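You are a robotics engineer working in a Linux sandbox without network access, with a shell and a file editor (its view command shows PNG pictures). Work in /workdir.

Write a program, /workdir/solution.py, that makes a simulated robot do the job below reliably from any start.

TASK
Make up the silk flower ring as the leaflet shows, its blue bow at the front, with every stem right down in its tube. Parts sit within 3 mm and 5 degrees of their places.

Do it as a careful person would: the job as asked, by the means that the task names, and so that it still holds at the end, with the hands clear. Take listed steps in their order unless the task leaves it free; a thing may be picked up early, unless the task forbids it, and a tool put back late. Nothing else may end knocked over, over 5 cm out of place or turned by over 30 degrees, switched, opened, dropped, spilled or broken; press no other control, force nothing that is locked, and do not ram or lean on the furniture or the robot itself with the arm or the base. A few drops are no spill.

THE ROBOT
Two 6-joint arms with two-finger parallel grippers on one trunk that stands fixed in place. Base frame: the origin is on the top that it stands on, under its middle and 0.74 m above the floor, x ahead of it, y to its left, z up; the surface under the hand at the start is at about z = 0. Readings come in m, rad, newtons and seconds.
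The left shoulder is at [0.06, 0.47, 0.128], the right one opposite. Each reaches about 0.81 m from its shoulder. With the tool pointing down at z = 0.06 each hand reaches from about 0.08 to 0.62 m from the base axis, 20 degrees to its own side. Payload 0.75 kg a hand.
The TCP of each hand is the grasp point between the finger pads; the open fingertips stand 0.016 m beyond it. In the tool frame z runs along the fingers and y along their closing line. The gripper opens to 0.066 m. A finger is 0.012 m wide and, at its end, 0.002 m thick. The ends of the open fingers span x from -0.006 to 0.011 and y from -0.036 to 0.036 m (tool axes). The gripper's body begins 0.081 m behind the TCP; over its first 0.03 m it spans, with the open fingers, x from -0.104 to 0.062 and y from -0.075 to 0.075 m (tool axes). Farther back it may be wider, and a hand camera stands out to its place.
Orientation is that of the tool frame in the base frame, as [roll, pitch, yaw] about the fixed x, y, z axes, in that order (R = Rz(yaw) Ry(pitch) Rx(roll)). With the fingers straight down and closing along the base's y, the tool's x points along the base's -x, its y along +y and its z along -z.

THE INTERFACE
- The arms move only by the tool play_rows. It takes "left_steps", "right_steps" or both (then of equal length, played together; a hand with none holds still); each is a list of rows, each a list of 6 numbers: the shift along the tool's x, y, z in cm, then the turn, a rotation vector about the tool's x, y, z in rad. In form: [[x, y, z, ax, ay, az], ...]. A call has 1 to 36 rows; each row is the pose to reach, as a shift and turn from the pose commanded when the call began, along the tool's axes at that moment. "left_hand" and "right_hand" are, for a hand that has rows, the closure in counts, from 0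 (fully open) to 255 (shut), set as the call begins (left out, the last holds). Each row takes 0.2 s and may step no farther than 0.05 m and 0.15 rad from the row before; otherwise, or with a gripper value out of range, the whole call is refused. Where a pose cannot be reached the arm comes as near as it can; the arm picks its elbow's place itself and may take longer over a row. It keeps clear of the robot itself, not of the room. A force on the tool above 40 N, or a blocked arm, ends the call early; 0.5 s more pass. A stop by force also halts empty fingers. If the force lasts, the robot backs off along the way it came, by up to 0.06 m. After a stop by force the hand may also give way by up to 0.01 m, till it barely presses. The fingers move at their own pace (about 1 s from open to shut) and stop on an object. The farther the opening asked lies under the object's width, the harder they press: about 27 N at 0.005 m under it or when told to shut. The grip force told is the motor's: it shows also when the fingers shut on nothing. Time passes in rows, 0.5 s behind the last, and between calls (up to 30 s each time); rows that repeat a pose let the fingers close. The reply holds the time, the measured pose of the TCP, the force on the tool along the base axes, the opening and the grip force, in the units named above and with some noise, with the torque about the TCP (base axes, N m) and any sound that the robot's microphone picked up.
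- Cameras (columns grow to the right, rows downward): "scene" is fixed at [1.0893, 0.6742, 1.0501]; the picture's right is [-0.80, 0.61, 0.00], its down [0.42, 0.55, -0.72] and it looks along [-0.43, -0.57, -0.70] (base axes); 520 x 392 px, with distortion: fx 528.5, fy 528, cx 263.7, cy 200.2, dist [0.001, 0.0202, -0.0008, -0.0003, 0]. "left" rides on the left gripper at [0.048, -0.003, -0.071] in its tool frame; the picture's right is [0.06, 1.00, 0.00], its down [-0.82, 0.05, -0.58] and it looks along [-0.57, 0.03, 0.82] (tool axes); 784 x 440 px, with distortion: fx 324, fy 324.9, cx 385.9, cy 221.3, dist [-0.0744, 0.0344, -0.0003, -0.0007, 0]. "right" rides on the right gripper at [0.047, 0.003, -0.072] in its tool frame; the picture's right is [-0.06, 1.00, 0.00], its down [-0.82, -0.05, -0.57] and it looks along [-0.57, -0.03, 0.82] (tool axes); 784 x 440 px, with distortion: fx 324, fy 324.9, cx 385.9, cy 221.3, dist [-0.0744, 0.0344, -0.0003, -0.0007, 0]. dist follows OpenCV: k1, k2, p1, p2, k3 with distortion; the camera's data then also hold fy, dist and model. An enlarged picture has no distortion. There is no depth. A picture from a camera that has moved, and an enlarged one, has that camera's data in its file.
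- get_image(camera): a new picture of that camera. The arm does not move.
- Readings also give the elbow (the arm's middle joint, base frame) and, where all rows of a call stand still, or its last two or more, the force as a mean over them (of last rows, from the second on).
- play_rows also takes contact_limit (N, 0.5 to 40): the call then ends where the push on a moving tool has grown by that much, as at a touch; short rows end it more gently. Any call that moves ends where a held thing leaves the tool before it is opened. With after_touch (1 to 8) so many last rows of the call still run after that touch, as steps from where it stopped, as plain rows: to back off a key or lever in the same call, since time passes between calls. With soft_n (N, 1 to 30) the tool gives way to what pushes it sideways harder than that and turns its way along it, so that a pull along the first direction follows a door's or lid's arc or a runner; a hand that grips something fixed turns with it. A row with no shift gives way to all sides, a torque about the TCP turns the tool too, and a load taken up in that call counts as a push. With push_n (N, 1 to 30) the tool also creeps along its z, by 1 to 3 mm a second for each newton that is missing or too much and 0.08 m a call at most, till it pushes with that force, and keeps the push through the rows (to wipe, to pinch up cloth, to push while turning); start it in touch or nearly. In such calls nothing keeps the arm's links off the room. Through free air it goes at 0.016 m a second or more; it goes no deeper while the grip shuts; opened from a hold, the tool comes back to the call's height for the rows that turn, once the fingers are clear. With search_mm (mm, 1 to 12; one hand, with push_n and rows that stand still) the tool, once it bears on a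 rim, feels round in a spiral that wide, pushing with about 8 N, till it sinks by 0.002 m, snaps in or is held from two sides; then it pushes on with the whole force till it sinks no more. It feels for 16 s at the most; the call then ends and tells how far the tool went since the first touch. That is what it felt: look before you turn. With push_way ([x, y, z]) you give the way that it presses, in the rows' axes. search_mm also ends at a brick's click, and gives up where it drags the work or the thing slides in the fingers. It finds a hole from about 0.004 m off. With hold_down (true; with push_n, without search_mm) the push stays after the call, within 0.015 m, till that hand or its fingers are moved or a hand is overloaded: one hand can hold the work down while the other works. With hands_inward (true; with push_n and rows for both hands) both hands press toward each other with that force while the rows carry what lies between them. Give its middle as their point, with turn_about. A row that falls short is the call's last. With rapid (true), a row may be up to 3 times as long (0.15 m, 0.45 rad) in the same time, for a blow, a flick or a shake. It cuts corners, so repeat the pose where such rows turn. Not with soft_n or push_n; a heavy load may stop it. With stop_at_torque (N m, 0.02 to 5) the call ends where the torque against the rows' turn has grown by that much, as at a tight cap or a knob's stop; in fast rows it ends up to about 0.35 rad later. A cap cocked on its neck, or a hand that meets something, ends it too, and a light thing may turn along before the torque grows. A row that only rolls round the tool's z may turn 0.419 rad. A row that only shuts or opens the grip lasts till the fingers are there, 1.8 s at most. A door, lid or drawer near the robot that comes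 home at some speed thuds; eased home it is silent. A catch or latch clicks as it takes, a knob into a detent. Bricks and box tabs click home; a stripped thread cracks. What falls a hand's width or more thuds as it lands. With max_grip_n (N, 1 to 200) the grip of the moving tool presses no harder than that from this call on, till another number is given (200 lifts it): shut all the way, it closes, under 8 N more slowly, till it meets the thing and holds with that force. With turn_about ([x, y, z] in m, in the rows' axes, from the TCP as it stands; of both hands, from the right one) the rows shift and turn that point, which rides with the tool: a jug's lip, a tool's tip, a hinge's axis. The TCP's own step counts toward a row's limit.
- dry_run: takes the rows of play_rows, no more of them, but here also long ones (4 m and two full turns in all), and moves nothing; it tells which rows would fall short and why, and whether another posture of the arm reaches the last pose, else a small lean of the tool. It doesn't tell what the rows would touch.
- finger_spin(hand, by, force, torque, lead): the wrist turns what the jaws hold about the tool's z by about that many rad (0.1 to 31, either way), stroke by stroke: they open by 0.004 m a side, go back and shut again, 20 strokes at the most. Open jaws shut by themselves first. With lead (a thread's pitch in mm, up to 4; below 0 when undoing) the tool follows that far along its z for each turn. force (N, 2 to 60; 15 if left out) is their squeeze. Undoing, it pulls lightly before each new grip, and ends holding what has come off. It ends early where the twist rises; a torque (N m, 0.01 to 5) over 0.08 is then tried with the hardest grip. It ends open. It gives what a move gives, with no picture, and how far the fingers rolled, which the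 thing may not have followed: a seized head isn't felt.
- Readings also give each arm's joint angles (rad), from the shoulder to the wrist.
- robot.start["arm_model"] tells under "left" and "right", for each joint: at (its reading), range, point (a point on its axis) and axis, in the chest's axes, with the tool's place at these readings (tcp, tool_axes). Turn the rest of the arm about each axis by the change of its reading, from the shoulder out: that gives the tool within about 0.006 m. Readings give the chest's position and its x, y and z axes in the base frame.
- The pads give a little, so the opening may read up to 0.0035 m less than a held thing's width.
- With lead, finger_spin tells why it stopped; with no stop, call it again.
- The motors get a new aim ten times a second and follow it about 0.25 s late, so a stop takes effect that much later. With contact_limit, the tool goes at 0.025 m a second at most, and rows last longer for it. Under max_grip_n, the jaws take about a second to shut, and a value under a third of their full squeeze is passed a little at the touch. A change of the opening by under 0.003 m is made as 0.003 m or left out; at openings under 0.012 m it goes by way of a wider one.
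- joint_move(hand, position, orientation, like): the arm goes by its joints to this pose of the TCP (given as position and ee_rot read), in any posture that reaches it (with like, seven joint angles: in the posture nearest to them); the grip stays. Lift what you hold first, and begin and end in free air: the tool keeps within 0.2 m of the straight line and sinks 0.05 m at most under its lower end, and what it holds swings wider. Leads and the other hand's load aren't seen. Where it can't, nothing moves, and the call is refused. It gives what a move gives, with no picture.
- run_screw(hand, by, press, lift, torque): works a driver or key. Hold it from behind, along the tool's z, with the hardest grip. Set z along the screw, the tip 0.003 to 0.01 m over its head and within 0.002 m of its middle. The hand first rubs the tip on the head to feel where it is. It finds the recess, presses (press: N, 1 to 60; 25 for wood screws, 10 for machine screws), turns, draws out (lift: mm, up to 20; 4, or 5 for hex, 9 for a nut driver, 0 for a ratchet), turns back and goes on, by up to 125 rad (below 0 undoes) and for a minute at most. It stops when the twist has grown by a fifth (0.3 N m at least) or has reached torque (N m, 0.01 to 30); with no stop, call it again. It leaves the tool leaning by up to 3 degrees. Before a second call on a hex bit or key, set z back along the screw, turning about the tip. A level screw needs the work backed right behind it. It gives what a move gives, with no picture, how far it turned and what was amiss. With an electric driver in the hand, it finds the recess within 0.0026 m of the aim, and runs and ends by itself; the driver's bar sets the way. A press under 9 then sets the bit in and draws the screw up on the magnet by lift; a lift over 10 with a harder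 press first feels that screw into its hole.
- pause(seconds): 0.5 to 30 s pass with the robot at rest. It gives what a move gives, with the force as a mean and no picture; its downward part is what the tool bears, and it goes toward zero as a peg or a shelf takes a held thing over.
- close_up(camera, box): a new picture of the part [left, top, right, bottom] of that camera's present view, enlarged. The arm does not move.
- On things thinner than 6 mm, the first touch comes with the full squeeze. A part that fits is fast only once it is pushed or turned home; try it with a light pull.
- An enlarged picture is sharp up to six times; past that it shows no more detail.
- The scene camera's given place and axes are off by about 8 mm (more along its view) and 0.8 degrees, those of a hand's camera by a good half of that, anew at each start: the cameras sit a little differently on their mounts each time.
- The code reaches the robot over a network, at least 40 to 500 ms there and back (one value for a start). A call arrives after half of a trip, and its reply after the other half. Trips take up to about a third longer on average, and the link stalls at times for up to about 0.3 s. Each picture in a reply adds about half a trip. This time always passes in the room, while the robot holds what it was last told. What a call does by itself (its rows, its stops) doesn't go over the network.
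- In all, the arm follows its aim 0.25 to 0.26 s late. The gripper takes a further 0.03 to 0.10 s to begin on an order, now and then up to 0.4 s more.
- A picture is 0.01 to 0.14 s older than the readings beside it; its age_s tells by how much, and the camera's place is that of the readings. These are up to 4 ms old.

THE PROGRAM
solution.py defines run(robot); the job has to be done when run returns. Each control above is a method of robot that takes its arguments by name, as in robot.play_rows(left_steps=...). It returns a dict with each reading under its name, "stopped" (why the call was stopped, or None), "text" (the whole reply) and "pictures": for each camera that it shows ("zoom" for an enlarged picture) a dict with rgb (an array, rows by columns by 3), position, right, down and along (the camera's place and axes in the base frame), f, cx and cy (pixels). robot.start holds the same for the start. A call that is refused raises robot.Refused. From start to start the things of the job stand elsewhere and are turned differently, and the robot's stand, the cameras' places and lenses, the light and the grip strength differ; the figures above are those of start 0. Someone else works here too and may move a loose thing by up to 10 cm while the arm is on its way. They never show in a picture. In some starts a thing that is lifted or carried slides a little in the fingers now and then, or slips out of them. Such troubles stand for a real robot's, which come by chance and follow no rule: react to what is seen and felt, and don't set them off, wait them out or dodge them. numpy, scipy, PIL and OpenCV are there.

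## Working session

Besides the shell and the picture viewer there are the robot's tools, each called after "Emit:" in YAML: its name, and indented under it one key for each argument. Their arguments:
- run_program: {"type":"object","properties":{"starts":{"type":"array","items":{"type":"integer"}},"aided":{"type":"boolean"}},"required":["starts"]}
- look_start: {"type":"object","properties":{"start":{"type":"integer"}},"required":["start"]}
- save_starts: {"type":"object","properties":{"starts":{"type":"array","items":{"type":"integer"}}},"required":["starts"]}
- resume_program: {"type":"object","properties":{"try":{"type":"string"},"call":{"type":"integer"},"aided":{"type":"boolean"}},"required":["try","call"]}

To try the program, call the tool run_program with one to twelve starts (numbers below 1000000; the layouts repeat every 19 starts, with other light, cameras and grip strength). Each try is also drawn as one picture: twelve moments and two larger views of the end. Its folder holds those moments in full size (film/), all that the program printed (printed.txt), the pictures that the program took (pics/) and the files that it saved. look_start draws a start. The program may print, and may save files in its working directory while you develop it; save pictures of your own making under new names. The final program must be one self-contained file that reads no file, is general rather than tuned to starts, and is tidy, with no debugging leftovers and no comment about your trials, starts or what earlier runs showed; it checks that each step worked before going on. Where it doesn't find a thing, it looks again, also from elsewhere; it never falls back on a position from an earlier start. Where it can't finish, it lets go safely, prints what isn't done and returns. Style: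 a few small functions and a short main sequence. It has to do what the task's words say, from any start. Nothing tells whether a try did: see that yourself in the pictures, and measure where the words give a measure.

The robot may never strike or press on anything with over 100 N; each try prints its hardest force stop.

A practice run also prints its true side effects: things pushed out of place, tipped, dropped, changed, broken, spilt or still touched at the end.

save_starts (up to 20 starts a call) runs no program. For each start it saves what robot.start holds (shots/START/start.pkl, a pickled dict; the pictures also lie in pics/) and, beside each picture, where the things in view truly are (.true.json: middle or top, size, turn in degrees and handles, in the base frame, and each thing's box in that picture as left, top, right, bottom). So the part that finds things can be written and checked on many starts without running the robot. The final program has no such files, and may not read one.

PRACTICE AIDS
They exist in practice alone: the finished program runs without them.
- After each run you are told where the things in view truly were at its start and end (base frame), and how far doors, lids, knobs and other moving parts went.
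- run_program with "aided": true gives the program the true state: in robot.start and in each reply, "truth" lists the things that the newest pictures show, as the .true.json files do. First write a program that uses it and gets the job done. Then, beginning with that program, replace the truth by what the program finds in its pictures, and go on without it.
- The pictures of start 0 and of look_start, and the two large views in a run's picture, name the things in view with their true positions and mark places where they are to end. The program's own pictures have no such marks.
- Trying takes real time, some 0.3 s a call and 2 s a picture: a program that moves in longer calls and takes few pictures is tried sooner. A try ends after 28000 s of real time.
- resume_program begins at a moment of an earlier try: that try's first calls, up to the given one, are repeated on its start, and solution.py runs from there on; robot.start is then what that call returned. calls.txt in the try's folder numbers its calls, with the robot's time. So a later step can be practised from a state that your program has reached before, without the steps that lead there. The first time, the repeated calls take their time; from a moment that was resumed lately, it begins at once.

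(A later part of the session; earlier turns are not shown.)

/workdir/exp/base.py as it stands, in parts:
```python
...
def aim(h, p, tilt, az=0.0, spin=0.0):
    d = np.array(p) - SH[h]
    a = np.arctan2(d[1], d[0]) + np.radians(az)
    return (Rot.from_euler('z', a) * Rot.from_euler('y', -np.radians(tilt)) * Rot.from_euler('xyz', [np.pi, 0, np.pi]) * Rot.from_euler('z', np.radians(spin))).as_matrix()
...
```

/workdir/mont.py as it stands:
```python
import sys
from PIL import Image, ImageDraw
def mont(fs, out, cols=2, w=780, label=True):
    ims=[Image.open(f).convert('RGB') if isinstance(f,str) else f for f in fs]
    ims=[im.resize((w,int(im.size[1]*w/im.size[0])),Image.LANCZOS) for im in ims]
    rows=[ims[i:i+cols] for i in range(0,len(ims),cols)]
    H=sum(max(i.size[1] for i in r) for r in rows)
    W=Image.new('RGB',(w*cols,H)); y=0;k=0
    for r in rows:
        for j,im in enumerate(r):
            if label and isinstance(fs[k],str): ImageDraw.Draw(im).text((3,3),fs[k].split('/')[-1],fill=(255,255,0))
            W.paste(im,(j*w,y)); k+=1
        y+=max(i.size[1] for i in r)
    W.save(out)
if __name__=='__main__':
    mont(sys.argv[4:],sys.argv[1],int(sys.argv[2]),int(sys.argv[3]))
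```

```bash
cd /workdir; python3 -c "
import pickle,numpy as np
from PIL import Image
from mont import mont
L=pickle.load(open('runs/005_start2/log.pkl','rb'))
ims=[Image.fromarray(r['pictures'][r['cam']]['rgb']) for t,r in L if t=='pose']
mont(ims[:4]+ims[10:12]+[Image.fromarray(r['pictures'][r['cam']]['rgb']) for t,r in L if t=='fing'][:2],'v/a.png',2,784)
np.set_printoptions(precision=1,suppress=True,linewidth=200)
prev=None;o=[]
for t,r in L:
    if 'right_position' in r:
        p=np.r_[r['right_position'],r['left_position']]*1000
        if t=='small':
            d=p-prev; o.append(d[:3] if len(o)<36 else d[3:])
        prev=p
o=np.array(o)
for i in range(6): print(' '.join(str(x) for x in o[i*12:i*12+12]))
"
```

```text
[ 1.7  1.8 -0.8] [1.7 1.7 0.4] [ 1.   1.1 -0.4] [1.8 1.7 0.8] [0.2 0.2 0.1] [-0.9 -0.8 -1.6] [-1.9 -2.2 -5.4] [-0.9 -1.  -1.6] [-1.9 -1.8 -1.2] [-1.2 -1.7  0. ] [-0.2 -0.3  0.2] [0.5 0.8 2.1]
[0.8 0.7 1.6] [-1.8  1.9  0.6] [-1.7  1.6  0.3] [-1.8  1.9  0.1] [0.1 0.  0.1] [ 1.3 -1.1  0.2] [ 2.4 -2.   0.1] [ 1.5 -1.6  0.1] [ 1.6 -1.3  0.3] [ 1.1 -0.9  0.2] [0.1 0.1 0.1] [-1.   0.9 -0.1]
[-0.8  0.   0. ] [-0.5 -0.4  0.4] [0.2 0.2 2.5] [-0.4 -0.4  0.4] [0.5 0.4 0.8] [0.8 1.2 0.5] [ 0.5  0.6 -0.1] [ 0.   0.1 -1.3] [ 0.4  0.5 -0.3] [-0.2 -0.2 -1.5] [-0.1 -0.2 -0.3] [-0.5 -0.6 -0.5]
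[ 1.8 -2.7  0.6] [ 1.4 -1.7 -0.9] [ 1.1 -2.   0.2] [ 0.8 -1.1  0. ] [ 0.3 -0.4 -0.1] [-1.3  2.1 -6.2] [-1.5  1.7 -4.9] [-0.7  1.  -1.1] [-1.5  2.3 -0.3] [-1.   1.2 -0.2] [-0.1  0.1  0.4] [ 1.2 -1.6  4. ]
[0.8 0.1 1.6] [1.5 1.2 0.3] [1.4 0.9 0. ] [1.6 1.1 0.5] [0.1 0.1 0.2] [-0.5 -0.5  0.2] [-1.7 -1.2  0. ] [-1.7 -1.4 -0.1] [-1.9 -1.6  0. ] [-1.8 -1.3  0.3] [-0.1 -0.1  0.2] [1.  0.5 0.3]
[-0.2  0.6  0.4] [-0.3  0.7  0.5] [ 0.8 -0.4  3.7] [-0.3  0.3  0.7] [0.3 0.1 0.3] [ 1.2 -1.1  0.4] [ 0.  -0.3 -0.7] [-0.1  0.3 -3. ] [ 0.6 -0.5 -0.2] [-0.4  0.4 -1.8] [ 0.   0.  -0.2] [-0.4  0.8 -0.5]
```

View /workdir/v/a.png

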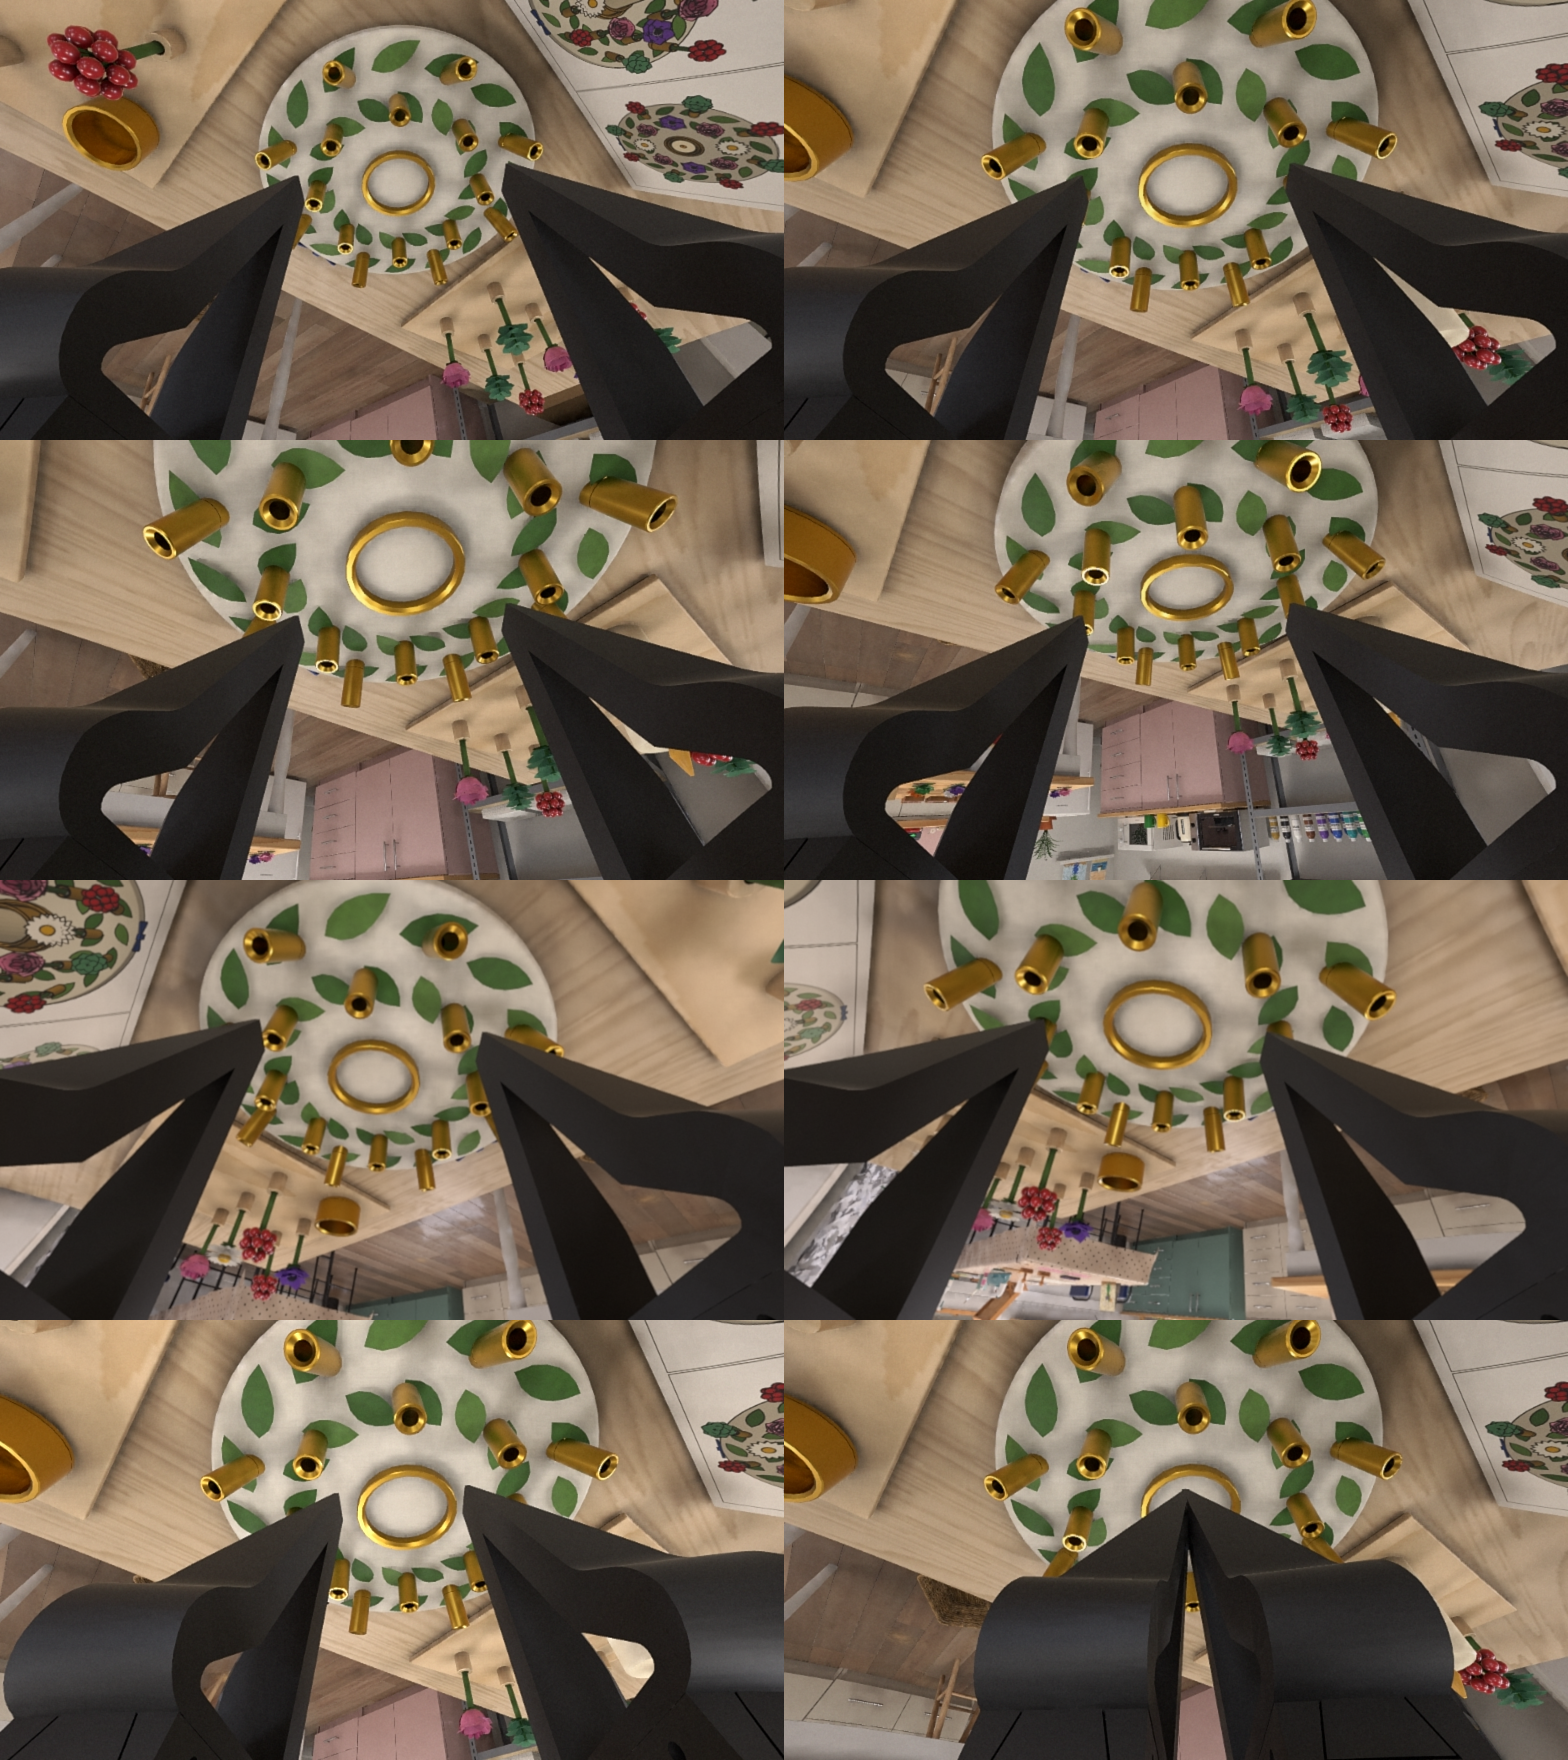

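```bash
cd /workdir; cat > geo0.py <<'EOF'
import numpy as np, pickle, json, cv2
from scipy.spatial.transform import Rotation as Rot
from scipy.optimize import least_squares
class Cam:
    def __init__(s, c):
        s.rgb=c.get('rgb'); s.p=np.array(c['position'],float)
        R=np.array([c['right'],c['down'],c['along']],float).T
        s.R=Rot.from_matrix(R).as_matrix()
        s.f=np.array([c['f'],c.get('fy',c['f'])]); s.c=np.array([c['cx'],c['cy']]); s.k=np.array(c.get('dist',[0]*5),float)
    def moved(s,x):
        o=Cam.__new__(Cam); o.__dict__=dict(s.__dict__); o.p=s.p+x[:3]; o.R=Rot.from_rotvec(x[3:]).as_matrix()@s.R; return o
    def proj(s,P):
        q=(np.asarray(P)-s.p)@s.R; x=q[...,0]/q[...,2]; y=q[...,1]/q[...,2]
        r2=x*x+y*y; k1,k2,p1,p2,k3=s.k; g=1+r2*(k1+r2*(k2+r2*k3))
        return np.stack([x*g+2*p1*x*y+p2*(r2+2*x*x), y*g+p1*(r2+2*y*y)+2*p2*x*y],-1)*s.f+s.c
EOF
python3 -c "
from geo0 import *
L=pickle.load(open('runs/005_start2/log.pkl','rb'))
P=[r for t,r in L if t=='pose']
c1=Cam(P[1]['pictures']['right']); c0=Cam(json.load(open('runs/004_start2/pics/004_zoom.json')))
C=np.array([0.441,-0.057,0])
def pt(r,z,a): a=np.radians(a); return C+[r*np.cos(a),r*np.sin(a),z]
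i0={225:(441,76),180:(576,113),135:(639,200),90:(586,293),45:(441,329),0:(296,286),315:(245,192),270:(307,108)}
o0={247.5:(336,28),202.5:(550,31),157.5:(716,128),112.5:(735,277),67.5:(567,391),22.5:(315,382),337.5:(150,265),292.5:(170,117)}
i1={225:(407,96),180:(505,131),270:(305,142),45:(405,285),0:(335,271),90:(477,262)}
o1={247.5:(295,27),202.5:(515,20),157.5:(602,145),292.5:(210,166)}
def res(x):
    a=c0.moved(x[4:10]); b=c1.moved(x[10:16]); r=[]
    for d,c,k,(rr,z) in [(i0,a,1.5,x[:2]),(o0,a,1.5,x[2:4]),(i1,b,1,x[:2]),(o1,b,1,x[2:4])]:
        for an,u in d.items(): r+=list(c.proj(pt(rr,z,an))-np.array(u)/k)
    return np.r_[r,x[4:7]/0.008,x[7:10]/0.014,x[10:13]/0.02,x[13:]/0.1,(x[3]-0.051)/0.0005]
s=least_squares(res,np.r_[0.07,0.048,0.11,0.05,np.zeros(12)])
np.set_printoptions(precision=4,suppress=True);print(s.x, np.abs(s.fun).max())
"
```

```text
[ 0.0728  0.0495  0.1122  0.051   0.0058 -0.0046 -0.0015  0.0007 -0.0227
  0.0001  0.0028 -0.0094  0.0052 -0.004   0.0307 -0.0214] 2.8183311500255286
```

```bash
cd /workdir; cat > geo1.py <<'EOF'
from geo0 import *
from scipy.ndimage import map_coordinates, gaussian_filter
G0=dict(ri=0.072,zi=0.049,ro=0.111,zo=0.051,tilt=25.,rt=0.0072,zd=0.018,c_out=0.031,c_in=0.0255,zc=0.025,rd=0.125,rb=0.0036,zb=0.003)
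def tubes(g):
    out=[]
    for k in range(8):
        a=np.radians(45*k); e=np.array([np.cos(a),np.sin(a),0])
        out.append((e*g['ri']+[0,0,g['zi']],np.array([0,0,1.])))
    for k in range(8):
        a=np.radians(45*k+22.5); e=np.array([np.cos(a),np.sin(a),0]); t=np.radians(g['tilt'])
        out.append((e*g['ro']+[0,0,g['zo']],e*np.sin(t)+[0,0,np.cos(t)]))
    return out
def unit(v): return v/np.linalg.norm(v,axis=-1,keepdims=True)
def samples(g,eye):
    # returns points, outward normals, kind, validity
    P=[];N=[];K=[];V=[]
    for top,ax in tubes(g):
        v=eye-top; f=unit(v-ax*(v@ax)); s=np.cross(ax,f); d=np.linalg.norm(v-ax*(v@ax))
        c=min(g['rt']/d,1); sn=np.sqrt(1-c*c)
        for sg in (1,-1):
            n=f*c+sg*s*sn
            for l in np.linspace(0.003,0.025,6):
                P.append(top-ax*l+n*g['rt']);N.append(n);K.append(0);V.append(v@ax<3*d)
        for a in np.linspace(-1.2,1.2,5):
            m=-f*np.cos(a)+s*np.sin(a); tg=np.cross(ax,m); p=top+m*(g['rt']-0.0003)-ax*0.0003
            n=unit(np.cross(tg,eye-p)); n*=np.sign(n@(m+ax))
            P.append(p);N.append(n);K.append(1);V.append(v@ax>0)
        for a in np.arange(8)*np.pi/4:
            m=-f*np.cos(a)+s*np.sin(a); tg=np.cross(ax,m); p=top+m*g['rb']-ax*g['zb']
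            n=unit(np.cross(tg,eye-p)); n*=-np.sign(n@m)
            P.append(p);N.append(n);K.append(2);V.append(v@ax>1.3*d)
    z=np.array([0,0,1.])
    for a in np.arange(36)*np.pi/18:
        m=np.array([np.cos(a),np.sin(a),0]); tg=np.cross(z,m)
        for r,sg in ((g['c_out'],1),(g['c_in'],-1)):
            w=sg*m@unit(eye-m*r)
            p=m*r+z*(g['zd'] if w>0 else g['zc']); n=unit(np.cross(tg,eye-p)); n*=np.sign(n@m*sg)
            P.append(p);N.append(n);K.append(3);V.append(abs(w)>0.15)
    for a in np.arange(72)*np.pi/36:
        m=np.array([np.cos(a),np.sin(a),0]); tg=np.cross(z,m); w=m@unit(eye-m*g['rd'])
        p=m*(g['rd']-0.002)+z*(g['zd']-0.002); n=unit(np.cross(tg,eye-p)); n*=np.sign(n@m)
        P.append(p+n*0.002);N.append(n);K.append(4);V.append(w<0.05)
    return np.array(P),np.array(N),np.array(K),np.array(V)
def brass(rgb):
    c=rgb.astype(np.float32)+4; r,g,b=c[...,0],c[...,1],c[...,2]
    return np.clip((0.55-b/r)/0.15,0,1)*np.clip((1.02-g/r)/0.1,0,1)*np.clip((g/r-0.42)/0.1,0,1)
def measure(cam,P,N,K,V,w,img,B):
    u=cam.proj(P); n=unit(cam.proj(P+N*1e-4)-u)
    t=np.arange(-w-3,w+3.01,0.5); xy=u[:,None]+n[:,None]*t[None,:,None]
    H,W=B.shape; ok=V&(xy[...,0].min(1)>1)&(xy[...,0].max(1)<W-2)&(xy[...,1].min(1)>1)&(xy[...,1].max(1)<H-2)&((P-cam.p)@cam.R[:,2]>0.02)
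    xy=xy.astype(np.float32)
    c=cv2.remap(img,xy[...,0],xy[...,1],cv2.INTER_LINEAR); b=cv2.remap(B,xy[...,0],xy[...,1],cv2.INTER_LINEAR)
    gr=np.linalg.norm(c[:,7:-5]-c[:,5:-7],axis=2)
    sc=gr*np.clip(b[:,2:-10]-b[:,10:-2]-0.2,0,1)
    lum=c.sum(2)
    s2=np.clip(lum[:,5:-7]-lum[:,7:-5],0,None)*(lum[:,10:-2]<90)*b[:,2:-10]*0.5
    sat=c[...,2]/(c[...,0]+1); s4=gr*(sat[:,2:-10]>0.82)*(sat[:,10:-2]<0.76)*(lum[:,10:-2]>200)*(c[:,10:-2,0]>c[:,10:-2,1])
    sc=np.where((K==2)[:,None],s2,np.where((K==4)[:,None],s4,sc)); tt=t[6:-6]
    i=sc.argmax(1); r=np.arange(len(i)); ok&=(sc[r,i]>3)
    g2=np.where((K==2)[:,None],s2,gr)
    j=np.clip(i[:,None]+np.arange(-3,4),0,len(tt)-1); ww=g2[r[:,None],j]**3+1e-9
    off=(ww*tt[j]).sum(1)/ww.sum(1)
    return u+n*off[:,None],n,ok
def fit(cam,g,ws=(25,15,8,5,3,3)):
    img=cv2.GaussianBlur(cam.rgb.astype(np.float32),(0,0),0.6); B=brass(img)
    for w in ws:
        P,N,K,V=samples(g,cam.p); q,n,ok=measure(cam,P,N,K,V,w,img,B)
        f=lambda x:((cam.moved(x).proj(P[ok])-q[ok])*n[ok]).sum(1)
        s=least_squares(f,np.zeros(6),loss='cauchy',f_scale=w/4,x_scale=[.001]*3+[.005]*3); cam=cam.moved(s.x)
    return cam,q,n,ok,s.fun
def coarse(cam,g):
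    B=cv2.GaussianBlur(brass(cam.rgb),(0,0),4); T=np.array([t-a*l for t,a in tubes(g) for l in (0.004,0.014,0.024)]+[[0.028*np.cos(a),0.028*np.sin(a),0.022] for a in np.arange(12)*np.pi/6])
    best=(-1,)
    for rl in np.radians(np.arange(-6,7,2)):
      for dz in (-0.01,0,0.01):
        c=cam.moved(np.r_[cam.R[:,2]*dz,cam.R[:,2]*rl]); u=c.proj(T)
        d=np.arange(-40,41,2); X=np.clip(np.round(u[:,0,None,None]+d[None,None,:]).astype(int),0,B.shape[1]-1); Y=np.clip(np.round(u[:,1,None,None]+d[None,:,None]).astype(int),0,B.shape[0]-1)
        S=B[Y,X].sum(0); i,j=np.unravel_index(S.argmax(),S.shape)
        if S[i,j]>best[0]: best=(S[i,j],c,u+[d[j],d[i]])
    _,c,u=best
    return c.moved(least_squares(lambda x:np.r_[(c.moved(x).proj(T)-u).ravel(),x[:3]/0.002],np.zeros(6)).x)
EOF
cat > geo2.py <<'EOF'
from geo1 import *
np.set_printoptions(precision=2,suppress=True,linewidth=200)
L=pickle.load(open('runs/005_start2/log.pkl','rb')); C=np.array([0.441,-0.057,0])
cams=[Cam(r['pictures'][r['cam']]) for t,r in L if t=='pose']+[Cam([r for t,r in L if t=='zoom'][0]['pictures']['zoom'])]
for c in cams: c.p=c.p-C
c0=list(cams); g=dict(G0); keys=[k for k in g if k not in('rd',)]
cams=[fit(coarse(c,g),g,(8,5,3))[0] for c in cams]
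for it in range(4):
    M=[fit(c,g,(3,2.5)) for c in cams]; cams=[m[0] for m in M]
    def res(gv,ci,x):
        gg=dict(g,**dict(zip(keys,gv))); c,q,n,ok,_=M[ci]; c=c.moved(x); P=samples(gg,c.p)[0]
        return ((c.proj(P[ok])-q[ok])*n[ok]).sum(1)
    gv=np.array([g[k] for k in keys]); st=np.array([1e-2 if k=='tilt' else 1e-5 for k in keys])
    H=np.zeros((len(keys),)*2); b=np.zeros(len(keys))
    for ci in range(len(cams)):
        r=res(gv,ci,np.zeros(6)); w=1/np.sqrt(1+(r/0.6)**2)
        Jg=np.array([(res(gv+np.eye(len(keys))[i]*st[i],ci,np.zeros(6))-r) for i in range(len(keys))]).T*w[:,None]
        Jc=np.array([(res(gv,ci,np.eye(6)[i]*1e-5)-r) for i in range(6)]).T*w[:,None]
        Q,_=np.linalg.qr(Jc); Jg-=Q@(Q.T@Jg); H+=Jg.T@Jg; b+=Jg.T@(r*w)
    i=keys.index('zo'); H[i,i]+=1e3
    d=-np.linalg.solve(H+1e-6*np.eye(len(keys)),b)*st; g.update(zip(keys,gv+d))
    print({k:round(float(v),5) for k,v in g.items()})
for c,a,m in zip(cams,c0,M): print((c.p-a.p)*1000,np.degrees(Rot.from_matrix(a.R.T@c.R).as_rotvec()),m[3].sum(),np.median(np.abs(m[4])).round(2))
pickle.dump(g,open('g.pkl','wb'))
from mont import mont; from PIL import Image
ims=[]
for ci in (2,11,18):
    c,q,n,ok,_=M[ci]; im=cv2.resize(c.rgb,None,fx=2,fy=2,interpolation=cv2.INTER_CUBIC); u=c.proj(samples(g,c.p)[0])
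    for a,o in zip(u,ok):
        if np.abs(a).max()<2000: cv2.circle(im,(int(a[0]*2+1),int(a[1]*2+1)),1,(255,0,255) if o else (0,255,255),-1)
    ims.append(Image.fromarray(im[:600,:1300] if ci<18 else im))
mont(ims[:1]+ims[2:],'v/a.png',1,1200)
EOF
time python3 geo2.py
```

```text
{'ri': 0.07287, 'zi': 0.04965, 'ro': 0.1129, 'zo': 0.051, 'tilt': 24.24854, 'rt': 0.00724, 'zd': 0.01935, 'c_out': 0.03205, 'c_in': 0.02728, 'zc': 0.02574, 'rd': 0.125, 'rb': 0.00387, 'zb': 0.00287}
{'ri': 0.07315, 'zi': 0.04992, 'ro': 0.11352, 'zo': 0.051, 'tilt': 23.38255, 'rt': 0.00726, 'zd': 0.01988, 'c_out': 0.03251, 'c_in': 0.02782, 'zc': 0.0261, 'rd': 0.125, 'rb': 0.00397, 'zb': 0.00283}
{'ri': 0.0732, 'zi': 0.05006, 'ro': 0.11364, 'zo': 0.051, 'tilt': 22.77663, 'rt': 0.00727, 'zd': 0.01997, 'c_out': 0.03264, 'c_in': 0.02794, 'zc': 0.02633, 'rd': 0.125, 'rb': 0.00401, 'zb': 0.00278}
{'ri': 0.0732, 'zi': 0.05015, 'ro': 0.11367, 'zo': 0.051, 'tilt': 22.45664, 'rt': 0.00728, 'zd': 0.01999, 'c_out': 0.03269, 'c_in': 0.028, 'zc': 0.02649, 'rd': 0.125, 'rb': 0.00403, 'zb': 0.00276}
[  2.15 -10.47   5.99] [1.1  0.47 1.54] 394 0.29
[  2.04 -11.82   4.85] [1.09 0.13 1.81] 319 0.34
[  1.91 -12.69   3.38] [ 1.13 -0.2   1.82] 292 0.34
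[  1.05 -12.94   1.32] [ 0.98 -0.7   1.89] 309 0.29
[ -0.57 -11.56   3.58] [ 1.37 -0.41  1.48] 309 0.28
[  4.36 -12.28   3.96] [0.53 0.31 2.13] 322 0.28
[ -1.4  -10.38   4.54] [ 1.39 -0.26  1.52] 329 0.29
[  5.31 -11.32   4.65] [0.64 0.45 1.96] 326 0.31
[  2.12 -11.86   4.85] [1.09 0.13 1.77] 324 0.34
[6.33 3.4  4.2 ] [-0.68 -0.51 -4.18] 350 0.26
[5.65 2.94 4.53] [-0.78  0.18 -4.73] 325 0.33
[6.1  3.61 5.13] [-0.74  0.76 -5.05] 271 0.33
[5.5  3.91 5.09] [-0.78  1.89 -5.3 ] 328 0.3
[5.87 2.78 3.65] [-1.95  0.75 -4.89] 291 0.29
[5.34 4.14 4.84] [ 0.3   0.51 -4.95] 310 0.27
[5.03 2.23 3.85] [-1.84  0.55 -4.53] 327 0.26
[5.96 4.69 5.49] [ 0.52  0.21 -4.77] 337 0.32
[5.66 3.25 4.34] [-0.75  0.11 -4.8 ] 328 0.32
[ 8.5  -3.85  0.82] [-0.9  -0.49  0.75] 381 0.27
real	0m34.942s
user	0m33.568s
sys	0m0.445s
```

View /workdir/v/a.png

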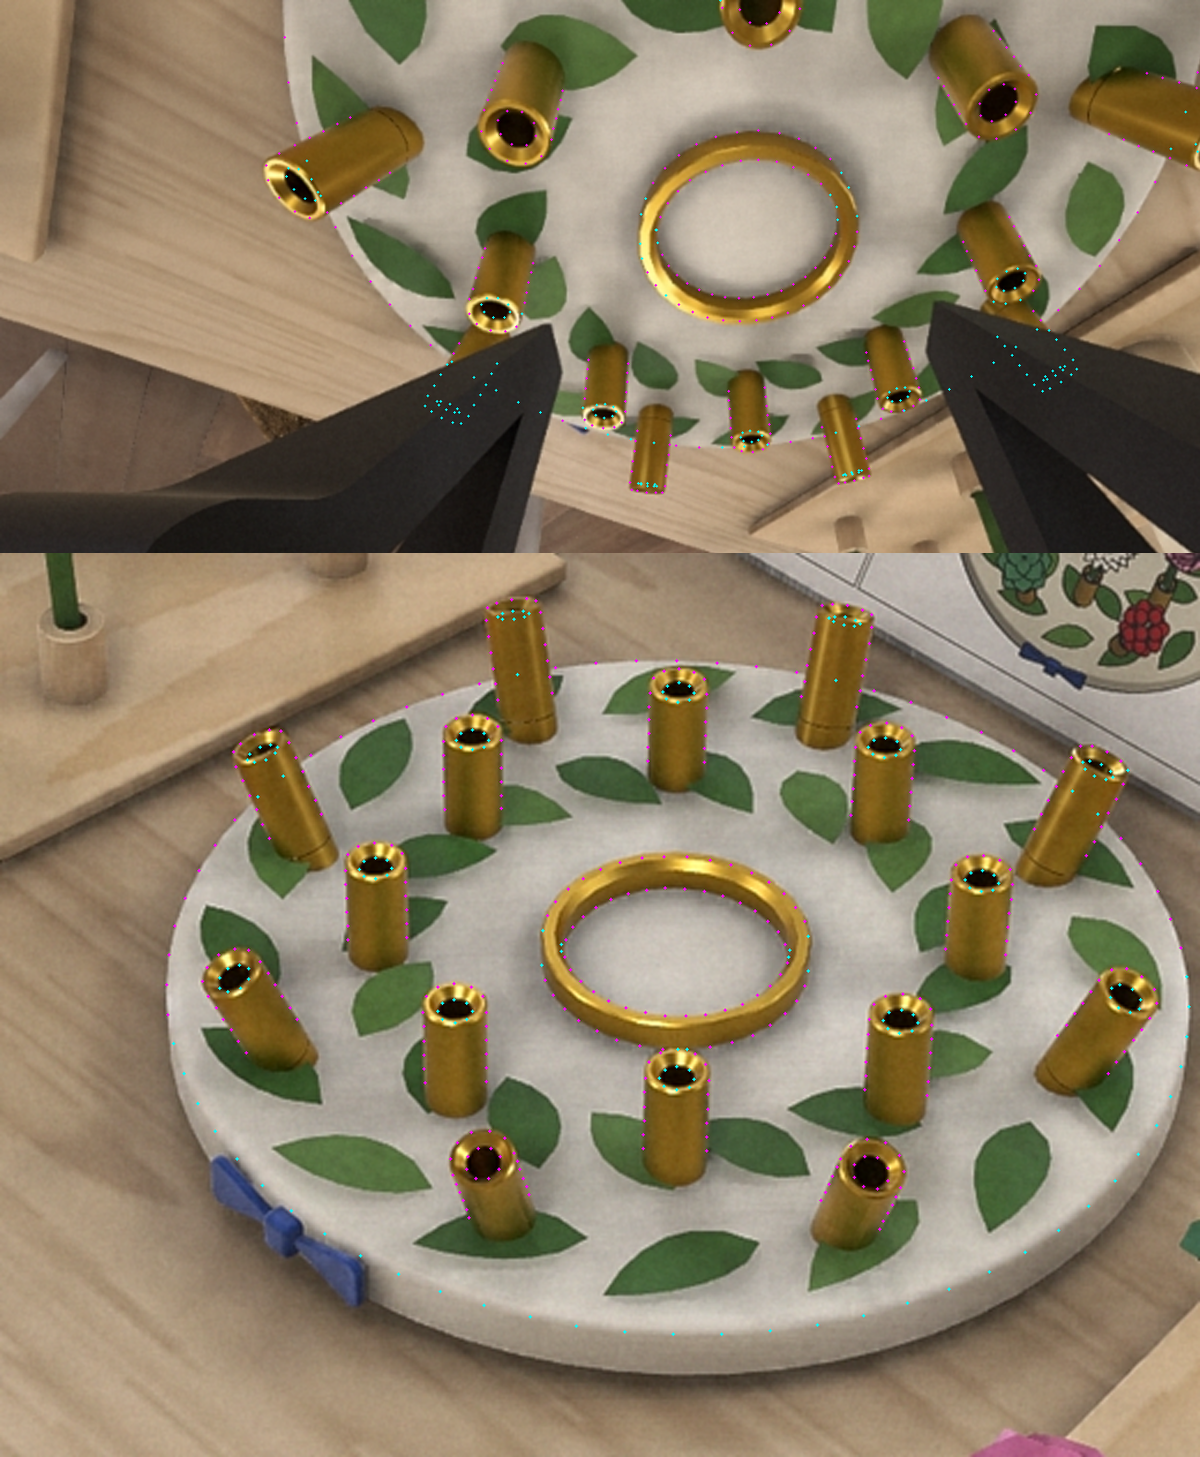

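```bash
cd /workdir; cat > kin0.py <<'EOF'
import numpy as np
from scipy.spatial.transform import Rotation as Rot
def rz(a): c,s=np.cos(a),np.sin(a); return np.array([[c,-s,0],[s,c,0],[0,0,1]])
def ry(a): c,s=np.cos(a),np.sin(a); return np.array([[c,0,s],[0,1,0],[-s,0,c]])
SH = {'left': np.array([0.06, 0.47, 0.128]), 'right': np.array([0.06, -0.47, 0.128])}
def getq(h,st):
    q=np.array(st[h+'_joint angles'])[[0,1,3,4,5,6]]
    return q*([-1,1,1,-1,1,-1] if h=='left' else 1)
def chain(h,q):
    R0=rz(q[0]); R1=R0@ry(q[1]); e=SH[h]+R1@[0.05955,0,0.3]; R2=R1@ry(q[2]); w=e+R2@[0,0,0.3]
    R3=R2@rz(q[3]); R4=R3@ry(q[4]); R5=R4@rz(q[5]); p=w+R5@[0,0,0.1997]
    return p,R5,np.array([SH[h],SH[h],e,e,w,w]),np.array([R0[:,2],R0[:,1],R1[:,1],R2[:,2],R3[:,1],R4[:,2]])
def fk(h,q): return chain(h,q)[:2]
def ik(h,p,R):
    w=p-R[:,2]*0.1997-SH[h]; q0=np.arctan2(w[1],w[0]); r=np.hypot(w[0],w[1]); d=np.linalg.norm(w); a=np.hypot(0.05955,0.3); o=np.arctan2(0.05955,0.3)
    b=np.arccos(np.clip((d*d-a*a-0.09)/(0.6*a),-1,1))
    q1=np.arctan2(r,w[2])-np.arctan2(0.3*np.sin(b),a+0.3*np.cos(b))-o; q2=b+o
    M=(rz(q0)@ry(q1+q2)).T@R
    return np.array([q0,q1,q2,np.arctan2(M[1,2],M[0,2]),np.arccos(M[2,2]),np.arctan2(M[2,1],-M[2,0])])
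def grav(h,q):
    p,R,O,A=chain(h,q); e,w=O[2],O[4]
    ms=[(0.8,SH[h]+(e-SH[h])*0.65,1),(0.75,e+(w-e)*0.6,2),(0.75,w+R@[-0.005,0,0.085],5)]
    return np.array([sum(m*9.81*np.cross(c-O[j],[0,0,-1])@A[j] for m,c,k in ms if j<=k) for j in range(6)])
EOF
cat > geo3.py <<'EOF'
from geo1 import *
from kin0 import *
np.set_printoptions(precision=2,suppress=True,linewidth=200)
L=pickle.load(open('runs/005_start2/log.pkl','rb')); C=np.array([0.441,-0.057,0]); g=pickle.load(open('g.pkl','rb')); g['tilt']=22
D=[]
for t,r in L:
    if t in('pose','smallpic'):
        h=r['cam']; c=Cam(r['pictures'][h]); st=r['state']; q=getq(h,st); p,R=fk(h,q)
        pm=np.array(st[h+'_position']); Rm=Rot.from_euler('xyz',st[h+'_ee_rot']).as_matrix()
        if t=='pose': print((p-pm)*1000,Rot.from_matrix(R.T@Rm).as_rotvec()*1000,(ik(h,pm,Rm)-q)*1000,Rm.T@(c.p-pm)*1000,np.degrees(Rot.from_matrix(Rm.T@c.R).as_rotvec()))
        c.p=c.p-C; c0=c
        c=fit(coarse(c,g),g,(8,5,3,2.5))[0]
        D.append((t,h,q,pm,Rm,c0.p+C,c0.R,c.p+C,c.R))
pickle.dump(D,open('D.pkl','wb'))
EOF
python3 geo3.py | awk 'NR<4 || NR>15'; python3 -c "
import pickle,numpy as np
np.set_printoptions(precision=1,suppress=True,linewidth=200)
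from scipy.spatial.transform import Rotation as Rot
D=pickle.load(open('D.pkl','rb'))
for d in D:
    if d[0]=='smallpic':
        t,h,q,pm,Rm,p0,R0,p1,R1=d
        tcp=p1+R1@R0.T@(pm-p0)
        print(q*1000,(tcp-pm)*1000,Rot.from_matrix(R1@R0.T).as_rotvec()*1000)
"
```

```text
[0.23 0.3  0.28] [-1.06  0.57  1.59] [-0.56 -0.98  2.36  1.1  -0.79  0.95] [ 47.29   2.38 -70.73] [-26.87 -28.55  90.12]
[-0.46  0.07 -0.49] [-0.73 -1.41  1.29] [-1.16 -0.37 -0.93  1.01 -0.1  -0.22] [ 47.47   2.27 -70.78] [-26.9  -28.56  90.27]
[-0.5   0.4  -0.69] [ 0.1  -2.41  1.55] [-1.36 -1.82  1.05  0.45 -1.64  0.01] [ 47.56   2.87 -70.73] [-26.87 -28.52  90.14]
[-0.49 -0.31 -0.01] [-2.13 -1.86 -2.53] [ 0.7  -1.93  3.53  1.05 -4.19 -2.12] [ 47.11  -2.9  -72.31] [-28.03 -26.44  83.62]
[-0.08  0.47 -0.61] [ 2.49 -1.66  0.81] [ 0.19 -0.4  -1.01 -1.64 -1.15  1.4 ] [ 47.77  -3.33 -72.41] [-28.22 -26.44  83.61]
[-0.21 -0.12  0.8 ] [ 0.46  0.59 -1.87] [ 0.65  0.82  1.19 -0.58 -1.42 -1.11] [ 47.24  -3.08 -72.4 ] [-28.2  -26.45  83.63]
[ 826.  374. 1396.   -2. 1197.    3.] [  0.9 -12.5   3.9] [  4.7  29.7 -19.8]
[ 826.  382. 1381.   -2. 1203.    3.] [  0.9 -12.3   3.9] [  4.2  30.3 -19.9]
[ 826.  387. 1375.   -2. 1204.    3.] [  1.  -12.2   3.5] [  4.3  29.6 -19.9]
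[ 826.  396. 1358.   -2. 1211.    3.] [  0.7 -12.2   3.9] [  4.   30.  -19.9]
[ 826.  396. 1358.   -2. 1211.    3.] [  0.8 -12.3   3.8] [  4.4  30.5 -19.7]
[ 826.  396. 1361.   -2. 1211.    3.] [  0.9 -12.3   3.8] [  3.4  30.2 -20.6]
[ 826.  396. 1381.   -2. 1204.    5.] [  0.9 -12.4   3.8] [  4.3  29.5 -20. ]
[ 826.  396. 1388.   -2. 1203.    5.] [  0.9 -12.3   3.7] [  4.6  29.1 -20.7]
[ 826.  389. 1401.   -2. 1196.    5.] [  1.  -12.4   3.8] [  3.9  29.7 -20.7]
[ 826.  382. 1412.   -2. 1192.    5.] [  1.2 -12.4   3.8] [  4.3  30.4 -20.6]
[ 826.  380. 1414.   -2. 1192.    5.] [  1.  -12.3   3.9] [  3.7  30.1 -20.8]
[ 826.  380. 1408.   -2. 1196.    5.] [  0.9 -12.4   3.8] [  3.9  29.9 -20.6]
[ 826.  379. 1403.   -2. 1197.    7.] [  0.8 -12.2   3.8] [  4.   29.2 -21. ]
[ 831.  379. 1401.   -2. 1197.   12.] [  0.9 -12.4   3.8] [  3.9  29.7 -20.6]
[ 836.  379. 1401.   -2. 1197.   16.] [  0.9 -12.4   3.7] [  4.2  29.5 -20. ]
[ 841.  379. 1401.   -3. 1197.   23.] [  0.9 -12.3   3.8] [  3.4  29.9 -20.3]
[ 841.  379. 1400.   -3. 1197.   23.] [  0.9 -12.4   3.8] [  3.8  29.8 -20.1]
[ 838.  379. 1400.   -3. 1197.   21.] [  0.9 -12.3   4.1] [  3.7  30.2 -20. ]
[ 833.  379. 1400.   -3. 1197.   14.] [  1.  -12.5   3.6] [  4.5  29.7 -20.3]
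[ 827.  379. 1400.   -3. 1197.   10.] [  0.8 -12.4   3.8] [  3.7  29.9 -20.4]
[ 824.  379. 1400.   -3. 1197.    5.] [  0.7 -12.4   3.8] [  4.7  29.7 -20.6]
[ 820.  379. 1400.   -3. 1197.    2.] [  0.8 -12.2   3.8] [  4.5  29.3 -20.6]
[ 820.  379. 1400.   -3. 1197.    2.] [  0.8 -12.4   3.8] [  5.3  30.  -20.4]
[ 824.  379. 1400.   -3. 1197.    3.] [  1.  -12.3   3.9] [  4.8  30.3 -20.4]
[ 824.  379. 1398.   -3. 1201.    5.] [  0.8 -12.6   3.6] [  4.5  29.4 -20.6]
[ 824.  379. 1396.   -3. 1206.    5.] [  0.7 -12.3   3.8] [  4.7  30.1 -20.1]
[ 824.  377. 1389.   -3. 1213.    5.] [  0.9 -12.3   3.9] [  4.7  29.4 -19.8]
[ 824.  377. 1388.   -3. 1218.    5.] [  0.7 -12.2   3.8] [  5.5  29.8 -19.7]
[ 824.  377. 1386.   -3. 1220.    5.] [  0.8 -12.4   3.7] [  4.9  29.7 -19.7]
[ 824.  377. 1386.   -3. 1211.    5.] [  0.9 -12.5   3.7] [  5.2  29.7 -19.6]
[ 824.  377. 1386.   -3. 1206.    5.] [  0.8 -12.3   3.7] [  4.6  29.5 -19.8]
[ 824.  377. 1391.   -3. 1201.    5.] [  0.9 -12.4   3.8] [  4.7  29.5 -19.9]
[ 826.  377. 1393.   -3. 1196.    5.] [  0.9 -12.6   3.7] [  4.9  29.6 -19.7]
[ 826.  377. 1398.   -3. 1190.    5.] [  0.9 -12.3   3.7] [  4.6  29.7 -20.7]
[ 826.  377. 1398.   -3. 1190.    5.] [  0.9 -12.4   3.6] [  4.9  29.3 -20.3]
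[ 826.  377. 1398.   -3. 1194.    5.] [  1.1 -12.3   3.7] [  4.4  29.8 -20.4]
```

```bash
cd /workdir; cat > geo4.py <<'EOF'
from geo0 import *
from kin0 import *
np.set_printoptions(precision=2,suppress=True,linewidth=200)
D=[d for d in pickle.load(open('D.pkl','rb')) if d[0]=='pose']; C=np.array([0.441,-0.057,0])
def res(x,useg,prior=True):
    r=[]
    for t,h,q,pm,Rm,p0,R0,p1,R1 in D:
        y=x[:18] if h=='right' else x[18:36]
        q=ik(h,pm,Rm); p,R=fk(h,q+y[:6]+useg*y[6:12]*grav(h,q))
        pc=p+R@(Rm.T@(p0-pm)+y[12:15]); Rc=R@Rot.from_rotvec(y[15:18]).as_matrix()@Rm.T@R0
        W=rz(x[38]); pw=C+W@(p1-C)*(1+x[39])+[x[36],x[37],0]
        r+=list((pc-pw)/0.0003)+list(Rot.from_matrix(Rc@(W@R1).T).as_rotvec()/0.0015)
    s=np.r_[[0.03]*6,[0.01]*6,[0.003]*3,[0.006]*3]
    return np.r_[r,x/np.r_[s,s,0.0004,0.0004,0.005,0.02]] if prior else np.array(r)
for useg in (0,1):
    s=least_squares(res,np.zeros(40),args=(useg,))
    print(s.x[:18]*1000,s.x[18:36]*1000,s.x[36:]*1000,sep='\n'); r=res(s.x,useg,False).reshape(-1,6); print('rms',np.sqrt((r**2).mean(0))*[.3,.3,.3,1.5,1.5,1.5])
print(grav('right',D[0][2]))
EOF
python3 geo4.py
cat >> exp/base.py <<'EOF'
EOF
cat > exp/e2.py <<'EOF'
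def run(robot):
    out = []
    for h in ['right', 'left']:
        sg = 1 if h == 'left' else -1
        for p, tilt in [([0.42, sg * 0.12, 0.2], 15), ([0.40, sg * 0.40, 0.2], 5), ([0.55, sg * 0.03, 0.2], 45)]:
            p = np.array(p); R = aim(h, p, tilt)
            r = robot.joint_move(hand=h, position=list(p), orientation=list(Rot.from_matrix(R).as_euler('xyz')))
            cp, cR = p, R; q0 = ik(h, p, R)
            def rec(r, tag): out.append((h, tag, ik(h, cp, cR), ik(h, np.array(r[h + '_position']), Rot.from_euler('xyz', r[h + '_ee_rot']).as_matrix()), getq(h, r), r[h + '_ft_force'], r['stopped']))
            rec(r, 'jm')
            seq = [0, 3, 6, 9, 12, 15, 18, 21, 24, 27, 30, 27, 24, 21, 18, 15, 12, 9, 6, 3, 0, -3, -6, -9, -12, 40, 40, -40, -40, 20, -20, 10] if h == 'right' else [0, 40, 40, -40, -40, 20, -20, 10]
            for k in seq:
                p1, R1 = fk(h, q0 + k * 1e-3 * np.array([1, 1, -1, 1, 1, 1]))
                row = np.r_[cR.T @ (p1 - cp) * 100, Rot.from_matrix(cR.T @ R1).as_rotvec()]
                n = int(np.ceil(max(np.linalg.norm(row[:3]) / 3, np.linalg.norm(row[3:]) / 0.1, 1)))
                r = robot.play_rows(**{h + '_steps': [list(row * (i + 1) / n) for i in range(n)]})
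                cp, cR = p1, R1; rec(r, k)
        p = np.array([0.36, sg * 0.44, 0.25])
        robot.joint_move(hand=h, position=list(p), orientation=[np.pi, 0, np.pi])
    pickle.dump(out, open('log.pkl', 'wb'))
EOF
cat exp/base.py kin0.py exp/e2.py > solution.py
```

```text
[-14.45   5.67  -2.97  21.25  14.34  -0.18   0.     0.    -0.     0.     0.    -0.     5.45  -6.29  -6.04  -4.37   0.43   1.39]
[ 19.1   -7.72   6.72 -50.65  -9.43 -37.16   0.    -0.     0.    -0.    -0.     0.    -2.14   4.9   -1.41   0.12  -6.    -2.3 ]
[-0.53 -0.44  1.   -4.64]
rms [0.25 0.31 0.27 1.05 0.92 0.64]
[-14.45  12.91   4.59  21.11  13.53  -0.26   0.    -0.96  -2.13  -6.46  -3.53   0.15   5.34  -6.28  -6.23  -4.54   0.97   1.4 ]
[ 19.36  -6.75  13.97 -50.69  -9.8  -37.01  -0.    -0.07  -2.01  -2.92  -0.51  -0.01  -2.18   4.93  -1.35   0.12  -5.83  -2.31]
[-0.4  -0.33  1.12 -5.75]
rms [0.25 0.31 0.21 1.1  0.92 0.63]
[ 0.    6.5   3.62  0.    0.09 -0.  ]
```

Emit:
run_program:
  starts: [2]

```text
start 2: the program ran to its end; ended at 149 s after 128 calls; force stops 0; side effects: none; picture: runs/006_start2/film.png
truly, at the start (base frame, m): flower ring base middle [0.441, -0.057, 0.027], turned 90.0 degrees; silk daisy pick middle [0.464, -0.337, 0.05], turned 87.0 degrees; silk rose pick middle [0.56, 0.16, 0.054], turned 97.0 degrees; silk anemone pick middle [0.447, 0.3, 0.052], turned 97.0 degrees; silk rose pick middle [0.457, -0.414, 0.054], turned 87.0 degrees; silk daisy pick middle [0.378, -0.255, 0.05], turned 87.0 degrees; silk rose pick middle [0.457, 0.226, 0.054], turned 97.0 degrees; silk anemone pick middle [0.552, -0.338, 0.052], turned 87.0 degrees; silk rose pick middle [0.374, -0.333, 0.054], turned 87.0 degrees; eucalyptus sprig middle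 [0.467, 0.145, 0.054], turned 97.0 degrees; berry sprig middle [0.551, -0.417, 0.055], turned 87.0 degrees; eucalyptus sprig middle [0.367, -0.409, 0.054], turned 87.0 degrees; berry sprig middle [0.54, 0.314, 0.055], turned 97.0 degrees; eucalyptus sprig middle [0.357, 0.289, 0.054], turned 97.0 degrees; berry sprig middle [0.468, -0.259, 0.055], turned 87.0 degrees; eucalyptus sprig middle [0.546, 0.235, 0.054], turned 97.0 degrees
truly, at the end (base frame, m): flower ring base middle [0.441, -0.057, 0.027], turned 90.0 degrees; silk daisy pick middle [0.464, -0.337, 0.05], turned 87.0 degrees; silk rose pick middle [0.56, 0.16, 0.054], turned 97.0 degrees; silk anemone pick middle [0.447, 0.3, 0.052], turned 97.0 degrees; silk rose pick middle [0.457, -0.414, 0.054], turned 87.0 degrees; silk daisy pick middle [0.378, -0.255, 0.05], turned 87.0 degrees; silk rose pick middle [0.457, 0.226, 0.054], turned 97.0 degrees; silk anemone pick middle [0.552, -0.338, 0.052], turned 87.0 degrees; silk rose pick middle [0.374, -0.333, 0.054], turned 87.0 degrees; eucalyptus sprig middle [0.467, 0.145, 0.054], turned 97.0 degrees; berry sprig middle [0.551, -0.417, 0.055], turned 87.0 degrees; eucalyptus sprig middle [0.367, -0.409, 0.054], turned 87.0 degrees; berry sprig middle [0.54, 0.314, 0.055], turned 97.0 degrees; eucalyptus sprig middle [0.357, 0.289, 0.054], turned 97.0 degrees; berry sprig middle [0.468, -0.259, 0.055], turned 87.0 degrees; eucalyptus sprig middle [0.546, 0.235, 0.054], turned 97.0 degrees
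```

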